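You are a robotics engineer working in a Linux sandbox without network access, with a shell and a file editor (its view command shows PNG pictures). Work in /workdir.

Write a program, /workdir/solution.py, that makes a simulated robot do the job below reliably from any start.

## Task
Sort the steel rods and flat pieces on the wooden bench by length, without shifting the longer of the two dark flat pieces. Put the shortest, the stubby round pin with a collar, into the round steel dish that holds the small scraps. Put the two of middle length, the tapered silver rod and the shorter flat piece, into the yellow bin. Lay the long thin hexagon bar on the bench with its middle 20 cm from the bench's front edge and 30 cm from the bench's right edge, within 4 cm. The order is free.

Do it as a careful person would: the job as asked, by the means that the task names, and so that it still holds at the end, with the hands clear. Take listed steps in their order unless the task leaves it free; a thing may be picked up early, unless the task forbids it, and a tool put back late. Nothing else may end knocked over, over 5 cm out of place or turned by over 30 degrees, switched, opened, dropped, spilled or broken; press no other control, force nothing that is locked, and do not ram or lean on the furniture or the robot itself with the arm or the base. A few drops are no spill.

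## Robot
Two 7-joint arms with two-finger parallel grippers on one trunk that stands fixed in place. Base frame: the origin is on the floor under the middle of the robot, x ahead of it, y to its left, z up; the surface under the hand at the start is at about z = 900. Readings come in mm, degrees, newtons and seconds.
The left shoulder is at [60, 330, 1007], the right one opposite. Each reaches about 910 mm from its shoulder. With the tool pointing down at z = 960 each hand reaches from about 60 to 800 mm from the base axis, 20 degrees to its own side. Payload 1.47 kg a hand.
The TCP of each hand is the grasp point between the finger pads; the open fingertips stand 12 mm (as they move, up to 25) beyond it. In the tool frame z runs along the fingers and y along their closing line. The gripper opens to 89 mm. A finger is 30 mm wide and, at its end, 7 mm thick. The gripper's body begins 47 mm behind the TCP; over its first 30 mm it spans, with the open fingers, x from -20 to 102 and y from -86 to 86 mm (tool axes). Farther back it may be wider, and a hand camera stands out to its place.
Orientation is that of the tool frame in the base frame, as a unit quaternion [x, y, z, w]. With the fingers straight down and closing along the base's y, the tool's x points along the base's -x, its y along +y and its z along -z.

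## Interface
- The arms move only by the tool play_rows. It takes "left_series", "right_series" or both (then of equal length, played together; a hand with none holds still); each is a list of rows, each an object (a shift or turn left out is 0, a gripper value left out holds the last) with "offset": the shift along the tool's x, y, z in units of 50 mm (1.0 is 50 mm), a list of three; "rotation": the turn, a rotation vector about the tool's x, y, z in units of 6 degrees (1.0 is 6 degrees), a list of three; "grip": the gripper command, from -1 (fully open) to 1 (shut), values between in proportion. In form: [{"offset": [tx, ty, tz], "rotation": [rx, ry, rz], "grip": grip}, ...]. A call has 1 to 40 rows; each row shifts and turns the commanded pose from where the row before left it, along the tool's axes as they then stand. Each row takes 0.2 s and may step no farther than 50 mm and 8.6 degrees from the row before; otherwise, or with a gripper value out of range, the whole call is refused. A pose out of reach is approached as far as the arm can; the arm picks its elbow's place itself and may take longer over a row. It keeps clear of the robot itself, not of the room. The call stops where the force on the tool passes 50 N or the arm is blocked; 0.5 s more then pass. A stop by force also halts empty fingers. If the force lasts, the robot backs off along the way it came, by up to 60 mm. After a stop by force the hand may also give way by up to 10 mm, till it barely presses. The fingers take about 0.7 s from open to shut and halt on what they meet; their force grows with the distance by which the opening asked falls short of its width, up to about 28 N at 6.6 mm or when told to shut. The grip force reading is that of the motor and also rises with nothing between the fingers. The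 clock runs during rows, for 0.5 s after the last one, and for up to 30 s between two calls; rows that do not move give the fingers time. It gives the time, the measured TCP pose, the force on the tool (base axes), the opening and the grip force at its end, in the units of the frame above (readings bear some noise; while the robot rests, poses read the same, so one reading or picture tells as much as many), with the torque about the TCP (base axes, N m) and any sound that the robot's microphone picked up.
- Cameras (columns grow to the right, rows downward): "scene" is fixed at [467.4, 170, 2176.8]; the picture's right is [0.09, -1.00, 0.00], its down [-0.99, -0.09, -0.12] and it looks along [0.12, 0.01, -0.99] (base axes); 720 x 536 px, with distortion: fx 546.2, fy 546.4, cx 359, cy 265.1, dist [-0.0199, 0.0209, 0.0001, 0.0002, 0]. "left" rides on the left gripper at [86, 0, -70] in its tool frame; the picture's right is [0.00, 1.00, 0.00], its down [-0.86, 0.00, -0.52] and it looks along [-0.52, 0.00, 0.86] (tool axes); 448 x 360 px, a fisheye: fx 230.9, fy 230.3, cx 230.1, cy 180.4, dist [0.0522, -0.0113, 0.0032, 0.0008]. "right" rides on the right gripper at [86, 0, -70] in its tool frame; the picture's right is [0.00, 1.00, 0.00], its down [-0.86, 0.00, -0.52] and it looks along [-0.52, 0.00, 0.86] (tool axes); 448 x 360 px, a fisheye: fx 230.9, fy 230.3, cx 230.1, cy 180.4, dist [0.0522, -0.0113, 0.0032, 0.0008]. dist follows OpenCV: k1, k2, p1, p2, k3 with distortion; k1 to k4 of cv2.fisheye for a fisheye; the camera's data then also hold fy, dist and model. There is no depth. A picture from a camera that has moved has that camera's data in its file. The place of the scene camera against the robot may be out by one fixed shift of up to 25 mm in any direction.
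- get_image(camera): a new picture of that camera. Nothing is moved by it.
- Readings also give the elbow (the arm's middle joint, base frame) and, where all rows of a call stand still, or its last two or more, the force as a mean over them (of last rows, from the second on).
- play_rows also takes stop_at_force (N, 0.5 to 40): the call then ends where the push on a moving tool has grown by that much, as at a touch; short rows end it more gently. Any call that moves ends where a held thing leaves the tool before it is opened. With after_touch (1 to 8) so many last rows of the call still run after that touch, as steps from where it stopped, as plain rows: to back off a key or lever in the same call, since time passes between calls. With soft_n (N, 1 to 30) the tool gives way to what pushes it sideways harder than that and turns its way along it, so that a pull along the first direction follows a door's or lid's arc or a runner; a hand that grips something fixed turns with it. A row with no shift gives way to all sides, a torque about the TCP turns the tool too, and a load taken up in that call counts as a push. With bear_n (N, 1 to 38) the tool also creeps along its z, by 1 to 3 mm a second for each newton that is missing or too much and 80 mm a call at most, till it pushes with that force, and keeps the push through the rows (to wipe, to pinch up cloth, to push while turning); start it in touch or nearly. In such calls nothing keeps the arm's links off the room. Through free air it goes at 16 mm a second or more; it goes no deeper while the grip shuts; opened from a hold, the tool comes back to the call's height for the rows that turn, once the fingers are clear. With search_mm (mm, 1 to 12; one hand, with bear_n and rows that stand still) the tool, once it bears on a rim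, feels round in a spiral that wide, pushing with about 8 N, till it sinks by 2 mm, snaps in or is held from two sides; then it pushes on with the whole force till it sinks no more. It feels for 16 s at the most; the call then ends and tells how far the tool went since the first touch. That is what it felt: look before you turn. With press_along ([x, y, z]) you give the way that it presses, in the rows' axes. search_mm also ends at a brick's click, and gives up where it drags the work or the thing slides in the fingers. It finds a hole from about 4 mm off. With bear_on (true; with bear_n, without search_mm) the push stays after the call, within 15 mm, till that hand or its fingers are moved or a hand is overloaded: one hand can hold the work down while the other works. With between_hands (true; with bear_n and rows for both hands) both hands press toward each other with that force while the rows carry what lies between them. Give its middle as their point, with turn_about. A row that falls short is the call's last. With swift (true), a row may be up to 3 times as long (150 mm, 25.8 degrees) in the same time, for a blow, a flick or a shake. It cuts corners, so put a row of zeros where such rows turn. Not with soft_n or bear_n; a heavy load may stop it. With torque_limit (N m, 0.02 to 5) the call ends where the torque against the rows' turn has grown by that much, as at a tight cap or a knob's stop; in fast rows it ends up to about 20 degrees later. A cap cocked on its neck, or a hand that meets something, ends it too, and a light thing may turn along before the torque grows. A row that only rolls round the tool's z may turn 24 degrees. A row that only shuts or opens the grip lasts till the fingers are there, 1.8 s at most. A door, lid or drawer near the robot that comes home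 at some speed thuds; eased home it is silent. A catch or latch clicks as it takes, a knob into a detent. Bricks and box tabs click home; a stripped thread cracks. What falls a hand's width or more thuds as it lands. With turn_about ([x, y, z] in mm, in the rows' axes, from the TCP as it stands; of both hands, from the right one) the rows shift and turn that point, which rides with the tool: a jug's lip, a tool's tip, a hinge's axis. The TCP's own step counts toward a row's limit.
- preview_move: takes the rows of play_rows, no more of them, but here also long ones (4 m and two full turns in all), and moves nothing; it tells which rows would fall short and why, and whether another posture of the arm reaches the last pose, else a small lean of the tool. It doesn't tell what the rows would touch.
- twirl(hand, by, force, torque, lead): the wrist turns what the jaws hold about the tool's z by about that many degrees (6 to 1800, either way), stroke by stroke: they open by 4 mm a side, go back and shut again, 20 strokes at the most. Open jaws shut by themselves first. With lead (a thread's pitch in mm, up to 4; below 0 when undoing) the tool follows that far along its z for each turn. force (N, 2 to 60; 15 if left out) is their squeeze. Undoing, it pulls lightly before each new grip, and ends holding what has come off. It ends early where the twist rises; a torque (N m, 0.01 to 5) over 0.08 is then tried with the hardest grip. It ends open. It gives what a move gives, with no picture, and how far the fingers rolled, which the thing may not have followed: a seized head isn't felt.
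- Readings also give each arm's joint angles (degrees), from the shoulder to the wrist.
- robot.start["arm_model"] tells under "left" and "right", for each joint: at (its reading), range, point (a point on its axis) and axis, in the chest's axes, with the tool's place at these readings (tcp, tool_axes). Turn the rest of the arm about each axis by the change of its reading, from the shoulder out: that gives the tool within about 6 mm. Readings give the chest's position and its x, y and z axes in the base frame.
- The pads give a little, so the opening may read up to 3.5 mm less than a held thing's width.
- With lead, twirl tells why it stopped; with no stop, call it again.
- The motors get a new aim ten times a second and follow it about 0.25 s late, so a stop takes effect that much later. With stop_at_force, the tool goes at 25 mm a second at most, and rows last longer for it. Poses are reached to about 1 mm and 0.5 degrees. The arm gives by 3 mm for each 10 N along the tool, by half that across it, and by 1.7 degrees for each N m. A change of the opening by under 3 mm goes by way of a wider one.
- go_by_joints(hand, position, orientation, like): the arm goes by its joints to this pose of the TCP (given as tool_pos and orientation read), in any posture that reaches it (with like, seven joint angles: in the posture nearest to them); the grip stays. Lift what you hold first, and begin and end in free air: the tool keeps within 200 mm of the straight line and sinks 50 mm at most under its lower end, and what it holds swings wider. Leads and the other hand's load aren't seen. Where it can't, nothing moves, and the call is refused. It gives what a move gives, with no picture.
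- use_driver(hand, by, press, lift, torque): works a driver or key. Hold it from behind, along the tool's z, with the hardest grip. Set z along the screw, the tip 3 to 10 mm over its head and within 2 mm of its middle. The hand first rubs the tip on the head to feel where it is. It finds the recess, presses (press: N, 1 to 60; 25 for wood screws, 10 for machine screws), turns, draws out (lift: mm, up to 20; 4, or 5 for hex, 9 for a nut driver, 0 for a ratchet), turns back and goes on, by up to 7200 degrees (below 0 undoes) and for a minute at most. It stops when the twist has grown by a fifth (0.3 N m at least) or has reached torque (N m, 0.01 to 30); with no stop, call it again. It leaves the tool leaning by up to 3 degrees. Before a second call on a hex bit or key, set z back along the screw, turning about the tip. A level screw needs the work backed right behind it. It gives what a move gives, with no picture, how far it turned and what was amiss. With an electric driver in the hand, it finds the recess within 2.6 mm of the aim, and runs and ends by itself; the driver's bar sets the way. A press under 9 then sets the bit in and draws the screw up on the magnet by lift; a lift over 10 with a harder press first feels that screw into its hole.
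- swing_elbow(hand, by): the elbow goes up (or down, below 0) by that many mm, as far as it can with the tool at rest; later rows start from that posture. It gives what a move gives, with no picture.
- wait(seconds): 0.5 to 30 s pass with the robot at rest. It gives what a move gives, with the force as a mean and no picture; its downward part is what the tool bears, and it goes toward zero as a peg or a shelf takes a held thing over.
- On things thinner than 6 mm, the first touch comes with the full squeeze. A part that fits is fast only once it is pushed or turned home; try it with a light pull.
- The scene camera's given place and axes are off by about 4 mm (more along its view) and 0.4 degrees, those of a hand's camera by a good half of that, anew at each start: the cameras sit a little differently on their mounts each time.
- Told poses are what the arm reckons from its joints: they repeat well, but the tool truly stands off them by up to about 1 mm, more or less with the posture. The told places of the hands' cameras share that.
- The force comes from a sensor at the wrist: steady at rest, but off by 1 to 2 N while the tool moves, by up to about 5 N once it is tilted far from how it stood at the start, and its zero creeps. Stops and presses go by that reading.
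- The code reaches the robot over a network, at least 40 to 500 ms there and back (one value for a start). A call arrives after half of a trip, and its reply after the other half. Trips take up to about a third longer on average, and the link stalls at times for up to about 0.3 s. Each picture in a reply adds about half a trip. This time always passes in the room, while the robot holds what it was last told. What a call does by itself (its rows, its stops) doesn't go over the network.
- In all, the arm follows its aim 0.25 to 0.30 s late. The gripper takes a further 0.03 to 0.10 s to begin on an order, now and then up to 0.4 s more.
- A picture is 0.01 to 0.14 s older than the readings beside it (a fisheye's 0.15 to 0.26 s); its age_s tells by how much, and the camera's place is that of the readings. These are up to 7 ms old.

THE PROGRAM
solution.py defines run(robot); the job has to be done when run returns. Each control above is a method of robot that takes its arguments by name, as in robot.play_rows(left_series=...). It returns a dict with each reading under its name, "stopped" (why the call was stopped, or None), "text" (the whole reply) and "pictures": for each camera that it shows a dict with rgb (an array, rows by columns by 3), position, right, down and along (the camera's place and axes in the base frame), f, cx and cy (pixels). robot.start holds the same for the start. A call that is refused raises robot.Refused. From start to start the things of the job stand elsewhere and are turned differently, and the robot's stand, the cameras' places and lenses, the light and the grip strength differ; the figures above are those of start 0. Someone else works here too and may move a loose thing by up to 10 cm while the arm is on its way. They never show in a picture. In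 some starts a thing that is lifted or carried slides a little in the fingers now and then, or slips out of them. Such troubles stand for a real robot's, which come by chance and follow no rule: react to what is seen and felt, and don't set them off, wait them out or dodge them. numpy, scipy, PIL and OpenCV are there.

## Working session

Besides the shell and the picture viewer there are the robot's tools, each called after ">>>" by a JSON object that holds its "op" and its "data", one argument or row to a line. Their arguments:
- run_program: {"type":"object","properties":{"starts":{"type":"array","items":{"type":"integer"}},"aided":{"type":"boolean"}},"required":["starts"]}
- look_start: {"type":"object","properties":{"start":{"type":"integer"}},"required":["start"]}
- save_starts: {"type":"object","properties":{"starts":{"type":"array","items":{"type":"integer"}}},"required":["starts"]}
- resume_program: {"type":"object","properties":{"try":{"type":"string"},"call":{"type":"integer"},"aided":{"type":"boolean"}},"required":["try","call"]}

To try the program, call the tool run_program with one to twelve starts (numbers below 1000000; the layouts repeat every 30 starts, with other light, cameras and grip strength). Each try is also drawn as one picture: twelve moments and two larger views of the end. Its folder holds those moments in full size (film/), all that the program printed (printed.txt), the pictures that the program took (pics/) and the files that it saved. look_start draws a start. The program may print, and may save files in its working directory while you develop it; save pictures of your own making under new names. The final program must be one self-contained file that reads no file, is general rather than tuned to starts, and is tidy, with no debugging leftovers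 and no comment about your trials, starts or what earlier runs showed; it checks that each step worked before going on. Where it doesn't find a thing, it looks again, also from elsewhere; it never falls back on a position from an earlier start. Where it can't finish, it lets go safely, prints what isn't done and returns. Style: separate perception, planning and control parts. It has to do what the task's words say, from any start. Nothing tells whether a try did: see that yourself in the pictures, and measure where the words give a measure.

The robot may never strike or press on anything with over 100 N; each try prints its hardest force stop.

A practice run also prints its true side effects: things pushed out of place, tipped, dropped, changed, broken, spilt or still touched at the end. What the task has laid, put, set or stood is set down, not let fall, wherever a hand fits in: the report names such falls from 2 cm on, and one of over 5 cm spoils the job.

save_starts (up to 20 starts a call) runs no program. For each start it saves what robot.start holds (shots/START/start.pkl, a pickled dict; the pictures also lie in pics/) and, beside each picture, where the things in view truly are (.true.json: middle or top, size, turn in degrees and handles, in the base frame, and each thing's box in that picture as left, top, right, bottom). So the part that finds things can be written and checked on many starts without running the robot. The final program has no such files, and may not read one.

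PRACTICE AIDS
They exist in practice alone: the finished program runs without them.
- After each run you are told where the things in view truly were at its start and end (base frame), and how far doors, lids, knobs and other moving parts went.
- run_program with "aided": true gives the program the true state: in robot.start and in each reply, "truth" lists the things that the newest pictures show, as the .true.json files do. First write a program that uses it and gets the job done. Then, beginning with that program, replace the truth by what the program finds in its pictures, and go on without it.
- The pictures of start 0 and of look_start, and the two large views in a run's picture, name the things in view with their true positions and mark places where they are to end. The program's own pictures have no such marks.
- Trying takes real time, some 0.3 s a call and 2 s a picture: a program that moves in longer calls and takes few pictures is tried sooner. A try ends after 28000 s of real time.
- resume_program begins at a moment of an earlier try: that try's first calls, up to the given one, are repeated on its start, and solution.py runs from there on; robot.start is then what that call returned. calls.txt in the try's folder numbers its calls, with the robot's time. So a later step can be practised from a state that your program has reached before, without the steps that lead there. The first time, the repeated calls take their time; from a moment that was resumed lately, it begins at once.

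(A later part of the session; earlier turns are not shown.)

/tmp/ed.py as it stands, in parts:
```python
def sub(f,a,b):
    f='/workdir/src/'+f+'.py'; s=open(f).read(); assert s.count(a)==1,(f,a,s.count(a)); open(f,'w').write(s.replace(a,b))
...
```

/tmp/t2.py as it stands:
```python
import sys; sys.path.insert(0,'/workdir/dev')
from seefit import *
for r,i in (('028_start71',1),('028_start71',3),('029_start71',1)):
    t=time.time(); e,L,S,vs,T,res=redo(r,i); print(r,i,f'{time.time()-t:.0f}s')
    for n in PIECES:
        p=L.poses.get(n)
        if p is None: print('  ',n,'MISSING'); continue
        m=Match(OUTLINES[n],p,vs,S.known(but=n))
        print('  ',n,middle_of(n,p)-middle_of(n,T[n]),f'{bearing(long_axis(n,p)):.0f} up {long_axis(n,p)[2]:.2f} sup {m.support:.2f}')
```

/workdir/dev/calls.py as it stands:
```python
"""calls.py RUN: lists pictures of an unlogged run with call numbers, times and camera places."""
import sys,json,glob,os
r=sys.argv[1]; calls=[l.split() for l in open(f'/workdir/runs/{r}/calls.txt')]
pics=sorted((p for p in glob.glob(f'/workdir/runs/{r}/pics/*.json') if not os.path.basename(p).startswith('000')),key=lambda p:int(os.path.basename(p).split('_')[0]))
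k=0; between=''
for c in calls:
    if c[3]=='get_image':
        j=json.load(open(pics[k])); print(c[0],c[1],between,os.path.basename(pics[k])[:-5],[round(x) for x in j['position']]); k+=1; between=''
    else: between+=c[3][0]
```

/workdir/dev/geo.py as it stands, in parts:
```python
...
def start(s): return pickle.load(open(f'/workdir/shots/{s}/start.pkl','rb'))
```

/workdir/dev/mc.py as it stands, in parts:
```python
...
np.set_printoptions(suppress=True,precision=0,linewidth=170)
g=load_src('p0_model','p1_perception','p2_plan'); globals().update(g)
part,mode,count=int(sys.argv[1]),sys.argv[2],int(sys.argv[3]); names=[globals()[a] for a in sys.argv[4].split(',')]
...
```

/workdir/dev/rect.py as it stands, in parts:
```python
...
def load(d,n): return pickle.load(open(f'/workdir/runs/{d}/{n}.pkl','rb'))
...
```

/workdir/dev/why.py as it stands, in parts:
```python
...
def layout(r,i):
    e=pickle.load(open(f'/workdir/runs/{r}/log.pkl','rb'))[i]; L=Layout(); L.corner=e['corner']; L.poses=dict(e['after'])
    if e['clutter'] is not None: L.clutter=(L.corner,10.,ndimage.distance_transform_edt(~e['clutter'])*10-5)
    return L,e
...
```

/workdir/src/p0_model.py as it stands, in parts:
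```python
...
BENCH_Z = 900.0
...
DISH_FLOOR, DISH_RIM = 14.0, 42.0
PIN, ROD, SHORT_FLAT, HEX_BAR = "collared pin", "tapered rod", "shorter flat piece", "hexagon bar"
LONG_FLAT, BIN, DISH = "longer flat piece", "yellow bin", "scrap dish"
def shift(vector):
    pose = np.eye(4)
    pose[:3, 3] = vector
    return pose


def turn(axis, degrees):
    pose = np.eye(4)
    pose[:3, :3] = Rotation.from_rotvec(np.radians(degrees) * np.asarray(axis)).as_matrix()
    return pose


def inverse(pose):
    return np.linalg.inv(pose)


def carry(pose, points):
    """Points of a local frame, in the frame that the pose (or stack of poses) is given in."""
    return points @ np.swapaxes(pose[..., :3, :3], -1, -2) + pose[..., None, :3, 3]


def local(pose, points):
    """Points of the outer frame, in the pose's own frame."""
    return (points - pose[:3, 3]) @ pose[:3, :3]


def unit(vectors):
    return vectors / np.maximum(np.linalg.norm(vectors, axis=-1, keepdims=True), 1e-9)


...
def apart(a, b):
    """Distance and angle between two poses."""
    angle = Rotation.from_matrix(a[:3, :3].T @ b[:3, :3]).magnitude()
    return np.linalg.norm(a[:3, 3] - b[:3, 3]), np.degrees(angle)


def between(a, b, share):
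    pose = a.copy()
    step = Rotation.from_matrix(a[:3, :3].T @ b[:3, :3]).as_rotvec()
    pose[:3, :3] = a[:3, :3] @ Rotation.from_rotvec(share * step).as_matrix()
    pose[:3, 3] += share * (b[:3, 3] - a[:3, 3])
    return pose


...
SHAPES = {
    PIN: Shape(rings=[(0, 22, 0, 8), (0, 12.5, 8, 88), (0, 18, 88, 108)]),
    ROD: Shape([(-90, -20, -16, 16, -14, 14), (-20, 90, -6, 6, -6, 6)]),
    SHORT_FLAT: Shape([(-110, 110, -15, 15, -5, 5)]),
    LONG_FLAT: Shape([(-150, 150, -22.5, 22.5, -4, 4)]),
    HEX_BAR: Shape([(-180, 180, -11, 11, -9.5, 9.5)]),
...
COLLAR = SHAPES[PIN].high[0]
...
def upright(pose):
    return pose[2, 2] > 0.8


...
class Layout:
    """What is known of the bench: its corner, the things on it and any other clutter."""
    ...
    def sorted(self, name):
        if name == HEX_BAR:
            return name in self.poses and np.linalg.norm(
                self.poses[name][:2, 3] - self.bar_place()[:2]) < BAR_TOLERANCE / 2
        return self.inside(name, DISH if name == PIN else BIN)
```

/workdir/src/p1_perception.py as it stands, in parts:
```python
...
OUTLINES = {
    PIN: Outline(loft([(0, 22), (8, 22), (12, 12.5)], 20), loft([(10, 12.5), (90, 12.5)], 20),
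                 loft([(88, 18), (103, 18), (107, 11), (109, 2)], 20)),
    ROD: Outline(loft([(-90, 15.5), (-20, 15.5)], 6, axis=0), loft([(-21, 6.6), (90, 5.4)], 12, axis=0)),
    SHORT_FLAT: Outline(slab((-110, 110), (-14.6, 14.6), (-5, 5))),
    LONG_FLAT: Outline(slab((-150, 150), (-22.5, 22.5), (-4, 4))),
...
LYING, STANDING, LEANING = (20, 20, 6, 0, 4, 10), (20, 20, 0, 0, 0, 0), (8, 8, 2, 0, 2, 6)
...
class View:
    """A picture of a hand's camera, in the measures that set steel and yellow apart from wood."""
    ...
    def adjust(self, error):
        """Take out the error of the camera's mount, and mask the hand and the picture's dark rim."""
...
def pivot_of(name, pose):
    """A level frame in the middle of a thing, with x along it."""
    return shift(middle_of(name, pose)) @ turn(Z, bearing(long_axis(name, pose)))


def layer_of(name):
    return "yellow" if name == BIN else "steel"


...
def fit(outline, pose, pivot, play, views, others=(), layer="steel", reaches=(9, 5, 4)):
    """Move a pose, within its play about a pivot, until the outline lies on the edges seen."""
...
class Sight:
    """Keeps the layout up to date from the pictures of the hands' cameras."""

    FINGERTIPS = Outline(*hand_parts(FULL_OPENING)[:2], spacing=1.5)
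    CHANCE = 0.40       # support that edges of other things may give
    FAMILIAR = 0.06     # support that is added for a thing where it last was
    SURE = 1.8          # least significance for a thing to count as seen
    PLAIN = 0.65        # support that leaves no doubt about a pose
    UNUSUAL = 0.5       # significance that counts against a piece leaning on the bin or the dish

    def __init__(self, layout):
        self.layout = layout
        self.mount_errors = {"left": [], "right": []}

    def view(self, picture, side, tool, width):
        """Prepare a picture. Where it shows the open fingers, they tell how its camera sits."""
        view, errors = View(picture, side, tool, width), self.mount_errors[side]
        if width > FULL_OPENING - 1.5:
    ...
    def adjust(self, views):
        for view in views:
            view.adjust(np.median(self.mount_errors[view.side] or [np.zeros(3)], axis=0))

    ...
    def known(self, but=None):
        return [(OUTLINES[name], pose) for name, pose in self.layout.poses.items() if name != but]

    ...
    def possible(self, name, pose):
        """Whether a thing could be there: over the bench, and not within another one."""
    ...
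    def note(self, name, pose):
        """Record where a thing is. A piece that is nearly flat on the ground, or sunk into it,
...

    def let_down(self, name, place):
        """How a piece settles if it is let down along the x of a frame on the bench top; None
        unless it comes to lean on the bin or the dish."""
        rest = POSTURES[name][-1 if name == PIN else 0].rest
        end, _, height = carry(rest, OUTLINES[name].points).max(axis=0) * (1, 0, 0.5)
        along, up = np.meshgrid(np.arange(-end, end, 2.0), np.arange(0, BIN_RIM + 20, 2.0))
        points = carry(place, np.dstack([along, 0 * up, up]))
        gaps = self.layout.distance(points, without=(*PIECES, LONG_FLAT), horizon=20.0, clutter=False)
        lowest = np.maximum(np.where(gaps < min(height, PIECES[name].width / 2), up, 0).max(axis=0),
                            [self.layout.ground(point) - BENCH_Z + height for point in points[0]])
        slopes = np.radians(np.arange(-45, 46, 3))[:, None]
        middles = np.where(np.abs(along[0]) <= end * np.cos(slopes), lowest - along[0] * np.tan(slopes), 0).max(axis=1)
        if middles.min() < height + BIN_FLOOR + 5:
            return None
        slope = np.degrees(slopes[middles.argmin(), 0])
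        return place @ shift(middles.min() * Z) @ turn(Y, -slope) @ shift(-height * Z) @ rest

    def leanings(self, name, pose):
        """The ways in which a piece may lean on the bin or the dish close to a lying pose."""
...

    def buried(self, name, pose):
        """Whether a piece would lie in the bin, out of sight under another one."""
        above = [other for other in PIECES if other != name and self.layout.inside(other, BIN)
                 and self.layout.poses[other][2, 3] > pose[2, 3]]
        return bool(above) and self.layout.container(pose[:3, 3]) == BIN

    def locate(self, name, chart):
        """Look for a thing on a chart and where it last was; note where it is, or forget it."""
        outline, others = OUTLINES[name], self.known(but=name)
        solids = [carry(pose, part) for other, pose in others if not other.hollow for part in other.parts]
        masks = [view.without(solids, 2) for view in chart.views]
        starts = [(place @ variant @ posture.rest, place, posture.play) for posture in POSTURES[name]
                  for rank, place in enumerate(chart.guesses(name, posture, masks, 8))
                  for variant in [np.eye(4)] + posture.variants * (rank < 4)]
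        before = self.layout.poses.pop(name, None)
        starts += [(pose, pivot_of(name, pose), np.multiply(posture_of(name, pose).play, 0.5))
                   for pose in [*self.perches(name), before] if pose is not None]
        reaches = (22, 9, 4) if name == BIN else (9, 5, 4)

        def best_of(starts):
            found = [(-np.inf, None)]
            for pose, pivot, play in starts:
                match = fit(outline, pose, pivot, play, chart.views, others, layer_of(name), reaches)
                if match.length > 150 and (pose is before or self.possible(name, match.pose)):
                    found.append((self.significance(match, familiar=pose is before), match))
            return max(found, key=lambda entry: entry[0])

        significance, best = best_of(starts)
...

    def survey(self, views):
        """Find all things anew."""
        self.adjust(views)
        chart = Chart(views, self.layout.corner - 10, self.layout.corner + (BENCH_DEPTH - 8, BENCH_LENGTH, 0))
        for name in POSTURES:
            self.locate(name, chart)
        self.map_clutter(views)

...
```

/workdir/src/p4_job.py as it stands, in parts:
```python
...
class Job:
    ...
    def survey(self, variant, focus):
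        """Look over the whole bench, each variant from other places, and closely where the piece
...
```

```bash
sleep 330; cd /workdir; wc -l /tmp/r0 /tmp/r1; pgrep -f t3.py; grep -h -E "DIFF|Error" /tmp/r0 /tmp/r1 | grep -v ^013; echo; grep -h "^018" /tmp/r0 /tmp/r1 | grep -vE "hexagon|collare"
```

```text
  208 /tmp/r0
  216 /tmp/r1
  424 total
018_start0 9 tapered 168 9s DIFF now [-26.9  -8.   22.6] up -0.26 was MISSING true tilt 0 z 918.0
018_start2 9 shorter 109 7s DIFF now [ 0.9 17.7 -5.3] up 0.32 was [-23.8  41.4 -39. ] up 0.00 true tilt 21 z 948.0
025_start83 35 tapered 147 6s DIFF now [-3.9 -9.  33.4] up 0.35 was MISSING true tilt 3 z 917.0
028_start71 1 collare 201 9s DIFF now [ 2.  -0.3 -1.1] up 0.38 was [  2.3   8.1 -23. ] up -0.03 true tilt 65 z 943.0

018_start0 1 shorter 33 3s same now [1.1 1.1 0.7] up 0.07 was [1.1 1.1 0.7] up 0.07 true tilt 4 z 912.0
018_start0 1 tapered 46 3s same now [-0.8 -1.3  0. ] up 0.00 was [-0.8 -1.3  0. ] up 0.00 true tilt 0 z 914.0
018_start0 5 shorter 33 3s same now [-1.   0.8  0. ] up 0.00 was [-1.   0.8  0. ] up 0.00 true tilt 0 z 909.0
018_start0 5 tapered 47 3s same now [-0.9 -0.4  0. ] up 0.00 was [-0.9 -0.4  0. ] up 0.00 true tilt 0 z 914.0
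018_start0 9 shorter 34 3s same now [-0.3  1.   0. ] up 0.00 was [-0.3  1.   0. ] up 0.00 true tilt 0 z 909.0
018_start0 9 tapered 168 9s DIFF now [-26.9  -8.   22.6] up -0.26 was MISSING true tilt 0 z 918.0
018_start2 1 shorter 33 3s same now [-0.7 -0.1 -0. ] up 0.06 was [-0.7 -0.1 -0. ] up 0.06 true tilt 4 z 912.0
018_start2 1 tapered 46 3s same now [-0.3  0.8  0. ] up 0.00 was [-0.3  0.8  0. ] up 0.00 true tilt 0 z 914.0
018_start2 5 shorter 63 4s same now [ 50.4  86.8 -44. ] up 0.00 was [ 50.4  86.8 -44. ] up 0.00 true tilt 21 z 949.0
018_start2 5 tapered 47 4s same now [0.1 0.4 0. ] up 0.00 was [0.1 0.4 0. ] up 0.00 true tilt 0 z 914.0
018_start2 9 shorter 109 7s DIFF now [ 0.9 17.7 -5.3] up 0.32 was [-23.8  41.4 -39. ] up 0.00 true tilt 21 z 948.0
018_start2 9 tapered 122 8s same now [ 0.7 12.9  0. ] up 0.00 was [ 0.7 12.8  0. ] up 0.00 true tilt 0 z 918.0
018_start6 1 shorter 33 3s same now [0.1 2.4 1.2] up 0.06 was [0.1 2.4 1.2] up 0.06 true tilt 4 z 912.0
018_start6 1 tapered 46 3s same now [0.5 0.3 0. ] up 0.00 was [0.5 0.3 0. ] up 0.00 true tilt 0 z 914.0
018_start6 5 shorter 33 3s same now [0.6 0.  0. ] up 0.00 was [0.6 0.  0. ] up 0.00 true tilt 0 z 905.0
018_start6 5 tapered 47 3s same now [-0.1  0.2  0. ] up 0.00 was [-0.1  0.2  0. ] up 0.00 true tilt 0 z 914.0
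018_start6 9 shorter 34 3s same now [-0.4  0.   0. ] up 0.00 was [-0.4  0.   0. ] up 0.00 true tilt 0 z 905.0
018_start6 9 tapered 66 5s same now MISSING was MISSING true tilt 132 z 980.0
018_start12 1 shorter 33 3s same now [-2.3  1.1 -0.4] up 0.06 was [-2.3  1.1 -0.4] up 0.06 true tilt 4 z 912.0
018_start12 1 tapered 46 3s same now [-2.2  2.   0. ] up 0.00 was [-2.2  2.   0. ] up 0.00 true tilt 0 z 914.0
018_start12 4 shorter 34 3s same now [-1.   0.8 -1.1] up 0.06 was [-1.   0.8 -1.1] up 0.06 true tilt 4 z 912.0
018_start12 4 tapered 47 4s same now [-0.6  1.9  0. ] up 0.00 was [-0.6  1.9  0. ] up 0.00 true tilt 0 z 914.0
018_start12 12 shorter 33 3s same now [-1.5  0.9  0. ] up 0.00 was [-1.5  0.9  0. ] up 0.00 true tilt 90 z 915.0
018_start12 12 tapered 47 4s same now [-1.5  0.7  0. ] up 0.00 was [-1.5  0.7  0. ] up 0.00 true tilt 0 z 914.0
018_start12 15 shorter 34 3s same now [-0.3  1.3  0. ] up 0.00 was [-0.3  1.3  0. ] up 0.00 true tilt 90 z 915.0
018_start12 15 tapered 46 4s same now [0.8 1.2 0. ] up 0.00 was [0.8 1.2 0. ] up 0.00 true tilt 60 z 914.0
018_start12 19 shorter 34 3s same now [-0.9  0.9  0. ] up 0.00 was [-0.9  0.9  0. ] up 0.00 true tilt 90 z 915.0
018_start12 19 tapered 46 4s same now [-1.4  0.7  0. ] up 0.00 was [-1.4  0.7  0. ] up 0.00 true tilt 120 z 914.0
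018_start4 1 shorter 33 4s same now [-1.2  1.6  1.9] up 0.06 was [-1.2  1.6  1.9] up 0.06 true tilt 4 z 912.0
018_start4 1 tapered 46 4s same now [-0.5  1.4  0. ] up 0.00 was [-0.5  1.4  0. ] up 0.00 true tilt 0 z 914.0
018_start4 5 shorter 33 3s same now [-1.3  0.6  0. ] up 0.00 was [-1.3  0.6  0. ] up 0.00 true tilt 0 z 909.0
018_start4 5 tapered 47 3s same now [-1.2  0.2  0. ] up 0.00 was [-1.2  0.2  0. ] up 0.00 true tilt 0 z 914.0
018_start4 9 shorter 34 3s same now [-2.  -0.3  0. ] up 0.00 was [-2.  -0.3  0. ] up 0.00 true tilt 0 z 909.0
018_start4 9 tapered 72 5s same now [-0.9  0.6  0. ] up 0.00 was [-0.9  0.6  0. ] up 0.00 true tilt 0 z 914.0
018_start8 1 shorter 33 3s same now [-1.4  0.5  1.9] up 0.07 was [-1.4  0.5  1.9] up 0.07 true tilt 4 z 912.0
018_start8 1 tapered 46 3s same now [-0.9  1.   0. ] up 0.00 was [-0.9  1.   0. ] up 0.00 true tilt 0 z 914.0
018_start8 5 shorter 33 3s same now [-1.2  1.2  0. ] up 0.00 was [-1.2  1.2  0. ] up 0.00 true tilt 180 z 905.0
018_start8 5 tapered 47 3s same now [-0.5  0.9  0. ] up 0.00 was [-0.5  0.9  0. ] up 0.00 true tilt 0 z 914.0
018_start8 9 shorter 34 3s same now [-0.9 -0.2  0. ] up 0.00 was [-0.9 -0.2  0. ] up 0.00 true tilt 180 z 905.0
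018_start8 9 tapered 46 4s same now [-0.2  1.9  0. ] up 0.00 was [-0.2  1.9  0. ] up 0.00 true tilt 60 z 914.0
```

```bash
cd /workdir; export OMP_NUM_THREADS=1; cp dev/src_v3/p0_model.py src/; PYTHONPATH=/tmp python - <<'E'
from ed import *
between('p1_perception','    def let_down(self, name, place):','    def buried(self, name, pose):','''    def leanings(self, pose):
        """The ways in which the pin may lean on the rim of the dish close to a lying pose. Each
        is the slope at which its middle sinks lowest."""
        along, slopes = np.arange(-55, 55, 2.0), np.radians(np.arange(-45, 46, 3))[:, None]
        radius = np.interp(along, (-47, -43, 32, 34), (COLLAR, 12.5, 12.5, 18))
        pivot = pivot_of(PIN, pose)
        pivot[2, 3] = BENCH_Z
        for x, y, yaw, facing in product((-14, 0, 14), range(-16, 17, 8), range(-16, 17, 8), (0, 180)):
            place = pivot @ shift((x, y, 0)) @ turn(Z, yaw + facing)
            plan = local(self.layout.poses[DISH], carry(place, (along * np.cos(slopes))[..., None] * X))
            beyond = np.hypot(plan[..., 0], plan[..., 1]) - SHAPES[DISH].high[0]
            over_rim = (np.abs(beyond) < radius) * (DISH_RIM + np.sqrt(np.clip(radius ** 2 - beyond ** 2, 0, None)))
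            middles = (np.maximum(radius + DISH_FLOOR * (beyond < 0), over_rim) - along * np.sin(slopes)).max(axis=1)
            slope = np.degrees(slopes[middles.argmin(), 0])
            if abs(slope) > 5:
                yield place @ shift(middles.min() * Z) @ turn(Y, 90 - slope) @ shift(-55 * Z)

''')
between('p1_perception','''        reaches = (22, 9, 4) if name == BIN else (9, 5, 4)

        def best_of''','    def survey(self, views):','''        found = self.matches(name, starts, chart.views, before)
        if name == PIN and DISH in self.layout.poses:
            by_the_dish = [match.pose for _, match in found if match.support > self.HINT and not upright(match.pose)
                           and apart(pivot_of(PIN, match.pose), self.layout.poses[DISH])[0] < 150]
            starts = [(pose, pivot_of(PIN, pose), LEANING) for hint in by_the_dish[:1] for pose in self.leanings(hint)]
            found += [(significance - self.UNUSUAL, match)
                      for significance, match in self.matches(PIN, starts, chart.views)]
        significance, best = max(found, key=lambda entry: entry[0], default=(0, None))
        if significance > self.SURE:
            self.note(name, best.pose)
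        elif before is not None and self.buried(name, before):
            self.layout.poses[name] = before

''')
sub('p1_perception','''    def locate(self, name, chart):
        """Look for a thing on a chart and where it last was; note where it is, or forget it."""
        outline, others = OUTLINES[name], self.known(but=name)
        solids = [carry(pose, part) for other, pose in others if not other.hollow for part in other.parts]
''','''    def matches(self, name, starts, views, before=None):
        """Fits from starts (pose, pivot, play) that could be true, with their significance, the best first."""
        found, reaches = [], (22, 9, 4) if name == BIN else (9, 5, 4)
        for pose, pivot, play in starts:
            match = fit(OUTLINES[name], pose, pivot, play, views, self.known(but=name), layer_of(name), reaches)
            if match.length > 150 and (pose is before or self.possible(name, match.pose)):
                found.append((self.significance(match, familiar=pose is before), match))
        return sorted(found, key=lambda entry: -entry[0])

    def locate(self, name, chart):
        """Look for a thing on a chart and where it last was; note where it is, or forget it."""
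        solids = [carry(pose, part) for other, pose in self.known(but=name) if not other.hollow for part in other.parts]
''')
sub('p1_perception','''    PLAIN = 0.65        # support that leaves no doubt about a pose
    UNUSUAL = 0.5       # significance that counts against a piece leaning on the bin or the dish
''','''    HINT = 0.32         # support that is worth a finer search
    UNUSUAL = 0.5       # significance that counts against the pin leaning on the dish
''')
E
python /tmp/t2.py; cat > dev/recon.py <<'E'
"""Views rebuilt from the pictures of an unlogged run, with the camera mounts of a logged run of the same start."""
import sys,json,glob; sys.path.insert(0,'/workdir/dev')
from seefit import *
def cam(p):
    m=shift(p['position']); m[:3,:3]=unit(np.array([p[k] for k in('right','down','along')],float)).T; return m
def rebuilt(run,numbers,logged):
    lg=log(logged); e=[x for x in lg if x['what']=='survey'][-1]
    rel={a[1]:inverse(cam(a[0]))@a[2] for a in e['views']}; vs=[]
    for f in sorted(glob.glob(f'/workdir/runs/{run}/pics/*.json')):
        k,side=os.path.basename(f)[:-5].split('_')
        if numbers[0]<=int(k)<=numbers[1]:
            p=json.load(open(f)); p['rgb']=cv2.imread(f[:-4]+'png')[...,::-1].copy(); vs.append(View(p,side,cam(p)@rel[side],88.8))
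    L=Layout(); S=Sight(L); L.corner=e['corner']; S.mount_errors=e['mount']; S.adjust(vs); L.poses=dict(e['after'])
    return L,S,vs
E
python dev/calls.py 026_start71 | awk '{printf "%s:%s:%s ", $1,$2,$4}' ; echo
```

```text
028_start71 1 23s
   collared pin [ 2.  -1.   0.8] -13 up 0.41 sup 0.52
   shorter flat piece [-0.6  2.9  0. ] 100 up 0.00 sup 0.68
   tapered rod [ 0.1 -0.6 -2.4] 102 up 0.01 sup 0.68
   hexagon bar [-1.   1.3 -0.5] 135 up 0.00 sup 0.54
028_start71 3 25s
   collared pin [ 2.  -0.5  0. ] -14 up 0.42 sup 0.55
   shorter flat piece [1.3 3.2 0. ] 101 up 0.00 sup 0.65
   tapered rod [ 0.6  1.3 -3.1] 102 up 0.00 sup 0.64
   hexagon bar [-0.4  1.4 -0.5] 135 up 0.00 sup 0.58
029_start71 1 29s
   collared pin [-1.1  9.5 -3.5] 162 up -0.38 sup 0.46
   shorter flat piece [3.3 4.5 0. ] 101 up 0.00 sup 0.77
   tapered rod [ 1.6  0.2 -1.3] 102 up 0.01 sup 0.69
   hexagon bar [-0.3  0.6 -0.5] 135 up 0.00 sup 0.58
6:11.6:007_left 9:15.0:011_left 14:21.1:017_right 17:24.4:020_right 20:28.5:024_right 23:32.3:028_right 25:34.4:030_right 27:36.1:032_right 32:44.6:039_left 35:48.5:042_left 37:51.3:045_left 39:53.1:047_left 43:77.0:052_left 45:82.0:055_left 48:85.7:058_left 56:99.9:069_left 59:103.6:072_left 62:108.1:076_left 64:110.8:078_left 66:112.6:081_left 68:115.3:083_left 73:122.7:089_right 76:126.7:093_right 78:129.4:095_right 80:131.3:097_right 83:135.3:101_right 90:165.6:110_left 92:170.0:112_left 95:173.8:115_left 103:191.1:125_left 114:213.8:138_left 119:221.0:143_left 121:225.1:146_left 124:228.8:149_left 131:240.6:157_left 141:259.5:168_left 148:273.1:176_right 150:277.1:178_right 153:281.3:182_right 159:290.7:188_right 162:294.7:192_right 164:296.8:194_right 166:298.7:196_right 169:302.3:199_right 171:304.0:201_right 174:307.8:204_right 181:320.5:212_left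 184:324.3:215_left 186:326.4:217_left 188:328.2:219_left 191:333.2:223_left 194:336.3:226_left 196:339.1:228_left 202:371.2:235_right 204:375.2:237_right 207:379.1:240_right 209:381.2:242_right 219:396.0:253_right 222:399.6:256_right 225:403.6:259_right 227:405.6:262_right 229:407.4:264_right 232:410.8:267_right 238:421.2:273_left 241:424.9:276_left 244:428.7:280_left 246:430.7:282_left 248:432.6:284_left 250:435.3:286_left 253:455.4:290_left 255:459.8:292_left 263:472.2:300_left 266:476.1:303_left 269:479.1:307_left 271:481.8:309_left 275:487.3:313_left 278:491.3:316_left 283:500.3:321_right 286:504.1:324_right 289:507.8:328_right 291:509.6:330_right 295:514.5:334_right 298:542.2:338_right 301:545.1:341_right 303:547.0:343_right 305:549.0:345_right 309:553.9:349_right 315:564.1:355_left 318:567.9:358_left 321:571.2:362_left 323:573.3:364_left 325:576.1:366_left 328:579.8:369_left 331:605.6:373_left 334:609.5:376_left 336:611.6:378_left 338:613.5:380_left 340:615.5:382_left 343:619.2:385_left 348:627.9:390_right 351:631.6:393_right 353:633.6:395_right 355:635.4:397_right 359:641.1:402_right 362:666.6:405_right 365:669.6:408_right 368:672.6:412_right 370:674.5:414_right 374:679.3:418_right 380:689.0:424_left 383:693.0:427_left 386:696.8:430_left 388:698.6:432_left 390:700.6:434_left 393:704.5:437_left 
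```

```bash
cd /workdir; ls; ls dev src; wc -l src/* solution.py; diff -r src dev/src_v3
```

```text
dev
pics
runs
shots
solution.py
src
start0
v
dev:
__pycache__
base.py
brief.sh
build.sh
calbin.py
calls.py
data.py
dragtest.py
drops.py
edgetest.py
ev.sh
evalp.py
evround.py
ex1.py
geo.py
handall.py
handdata.py
kin.py
landed.py
lyingtest.py
margins.py
mc.py
mc.sh
mont.py
nograsp.py
offline.py
ov.py
ov_arm.py
pin2.py
pintest.py
plantest.py
pm.py
recon.py
rect.py
seefit.py
seehand.py
shelf.py
shim.py
show.py
src_drag
src_v2
src_v3
tab.py
tr.sh
vptest.py
why.py

src:
p0_model.py
p1_perception.py
p2_plan.py
p3_control.py
p4_job.py
   255 src/p0_model.py
   542 src/p1_perception.py
   486 src/p2_plan.py
   122 src/p3_control.py
   324 src/p4_job.py
  1695 solution.py
  3424 total
diff -r src/p1_perception.py dev/src_v3/p1_perception.py
101c101
< LYING, STANDING, LEANING = (20, 20, 6, 0, 4, 10), (20, 20, 0, 0, 0, 0), (8, 8, 2, 0, 2, 6)
---
> LYING, STANDING = (20, 20, 6, 0, 4, 10), (20, 20, 0, 0, 0, 0)
333,334d332
<     HINT = 0.32         # support that is worth a finer search
<     UNUSUAL = 0.5       # significance that counts against the pin leaning on the dish
413,444d410
<     def leanings(self, pose):
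<         """The ways in which the pin may lean on the rim of the dish close to a lying pose. Each
<         is the slope at which its middle sinks lowest."""
<         along, slopes = np.arange(-55, 55, 2.0), np.radians(np.arange(-45, 46, 3))[:, None]
<         radius = np.interp(along, (-47, -43, 32, 34), (COLLAR, 12.5, 12.5, 18))
<         pivot = pivot_of(PIN, pose)
<         pivot[2, 3] = BENCH_Z
<         for x, y, yaw, facing in product((-14, 0, 14), range(-16, 17, 8), range(-16, 17, 8), (0, 180)):
<             place = pivot @ shift((x, y, 0)) @ turn(Z, yaw + facing)
<             plan = local(self.layout.poses[DISH], carry(place, (along * np.cos(slopes))[..., None] * X))
<             beyond = np.hypot(plan[..., 0], plan[..., 1]) - SHAPES[DISH].high[0]
<             over_rim = (np.abs(beyond) < radius) * (DISH_RIM + np.sqrt(np.clip(radius ** 2 - beyond ** 2, 0, None)))
<             middles = (np.maximum(radius + DISH_FLOOR * (beyond < 0), over_rim) - along * np.sin(slopes)).max(axis=1)
<             slope = np.degrees(slopes[middles.argmin(), 0])
<             if abs(slope) > 5:
<                 yield place @ shift(middles.min() * Z) @ turn(Y, 90 - slope) @ shift(-55 * Z)
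< 
<     def buried(self, name, pose):
<         """Whether a piece would lie in the bin, out of sight under another one."""
<         above = [other for other in PIECES if other != name and self.layout.inside(other, BIN)
<                  and self.layout.poses[other][2, 3] > pose[2, 3]]
<         return bool(above) and self.layout.container(pose[:3, 3]) == BIN
< 
<     def matches(self, name, starts, views, before=None):
<         """Fits from starts (pose, pivot, play) that could be true, with their significance, the best first."""
<         found, reaches = [], (22, 9, 4) if name == BIN else (9, 5, 4)
<         for pose, pivot, play in starts:
<             match = fit(OUTLINES[name], pose, pivot, play, views, self.known(but=name), layer_of(name), reaches)
<             if match.length > 150 and (pose is before or self.possible(name, match.pose)):
<                 found.append((self.significance(match, familiar=pose is before), match))
<         return sorted(found, key=lambda entry: -entry[0])
< 
447c413,414
<         solids = [carry(pose, part) for other, pose in self.known(but=name) if not other.hollow for part in other.parts]
---
>         outline, others = OUTLINES[name], self.known(but=name)
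>         solids = [carry(pose, part) for other, pose in others if not other.hollow for part in other.parts]
455,466c422,432
<         found = self.matches(name, starts, chart.views, before)
<         if name == PIN and DISH in self.layout.poses:
<             by_the_dish = [match.pose for _, match in found if match.support > self.HINT and not upright(match.pose)
<                            and apart(pivot_of(PIN, match.pose), self.layout.poses[DISH])[0] < 150]
<             starts = [(pose, pivot_of(PIN, pose), LEANING) for hint in by_the_dish[:1] for pose in self.leanings(hint)]
<             found += [(significance - self.UNUSUAL, match)
<                       for significance, match in self.matches(PIN, starts, chart.views)]
<         significance, best = max(found, key=lambda entry: entry[0], default=(0, None))
<         if significance > self.SURE:
<             self.note(name, best.pose)
<         elif before is not None and self.buried(name, before):
<             self.layout.poses[name] = before
---
>         best, best_significance = None, self.SURE
>         for pose, pivot, play in starts:
>             reaches = (22, 9, 4) if name == BIN else (9, 5, 4)
>             match = fit(outline, pose, pivot, play, chart.views, others, layer_of(name), reaches)
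>             familiar = pose is before
>             significance = self.significance(match, familiar)
>             better = significance > best_significance and match.length > 150
>             if better and (familiar or self.possible(name, match.pose)):
>                 best, best_significance = match.pose, significance
>         if best is not None:
>             self.note(name, best)
diff -r src/p2_plan.py dev/src_v3/p2_plan.py
298c298
<         of its collar, or even stands short of the middle. Lying, it gets room to sag."""
---
>         of its collar, or even stands short of the middle."""
306c306
<             ways = [(edge @ turn(np.cross(Z, inward), lean) @ standing, over,
---
>             ways = [(edge @ turn(np.cross(Z, inward), lean) @ standing,
310,312c310,311
<             ways += [(lying, over + spare, [(0, over + spare), (0, 24), (0, 0)], (16 - spare) / 8) for spare in (16, 0)]
<             for rest, height, inside, cost in ways:
<                 stages = [(115, height + 5), (75, height), (34, height), *inside]
---
>             for rest, inside, cost in [*ways, (lying, [(0, over), (0, 20), (0, 0)], 0.0)]:
>                 stages = [(115, over + 5), (75, over), (34, over), *inside]
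diff -r src/p4_job.py dev/src_v3/p4_job.py
213,215c213,214
<             height, planned = ((tool @ hand.load.hold)[2, 3] for tool in (hand.pose, rest))
<             low_enough = BENCH_Z + 55 if name == ROD or last_try else planned + 18
<             if not (final and GOALS[name] == BIN and height < low_enough):
---
>             low = final and GOALS[name] == BIN and (hand.pose @ hand.load.hold)[2, 3] < BENCH_Z + 55
>             if not (low and (name == ROD or last_try)):
```

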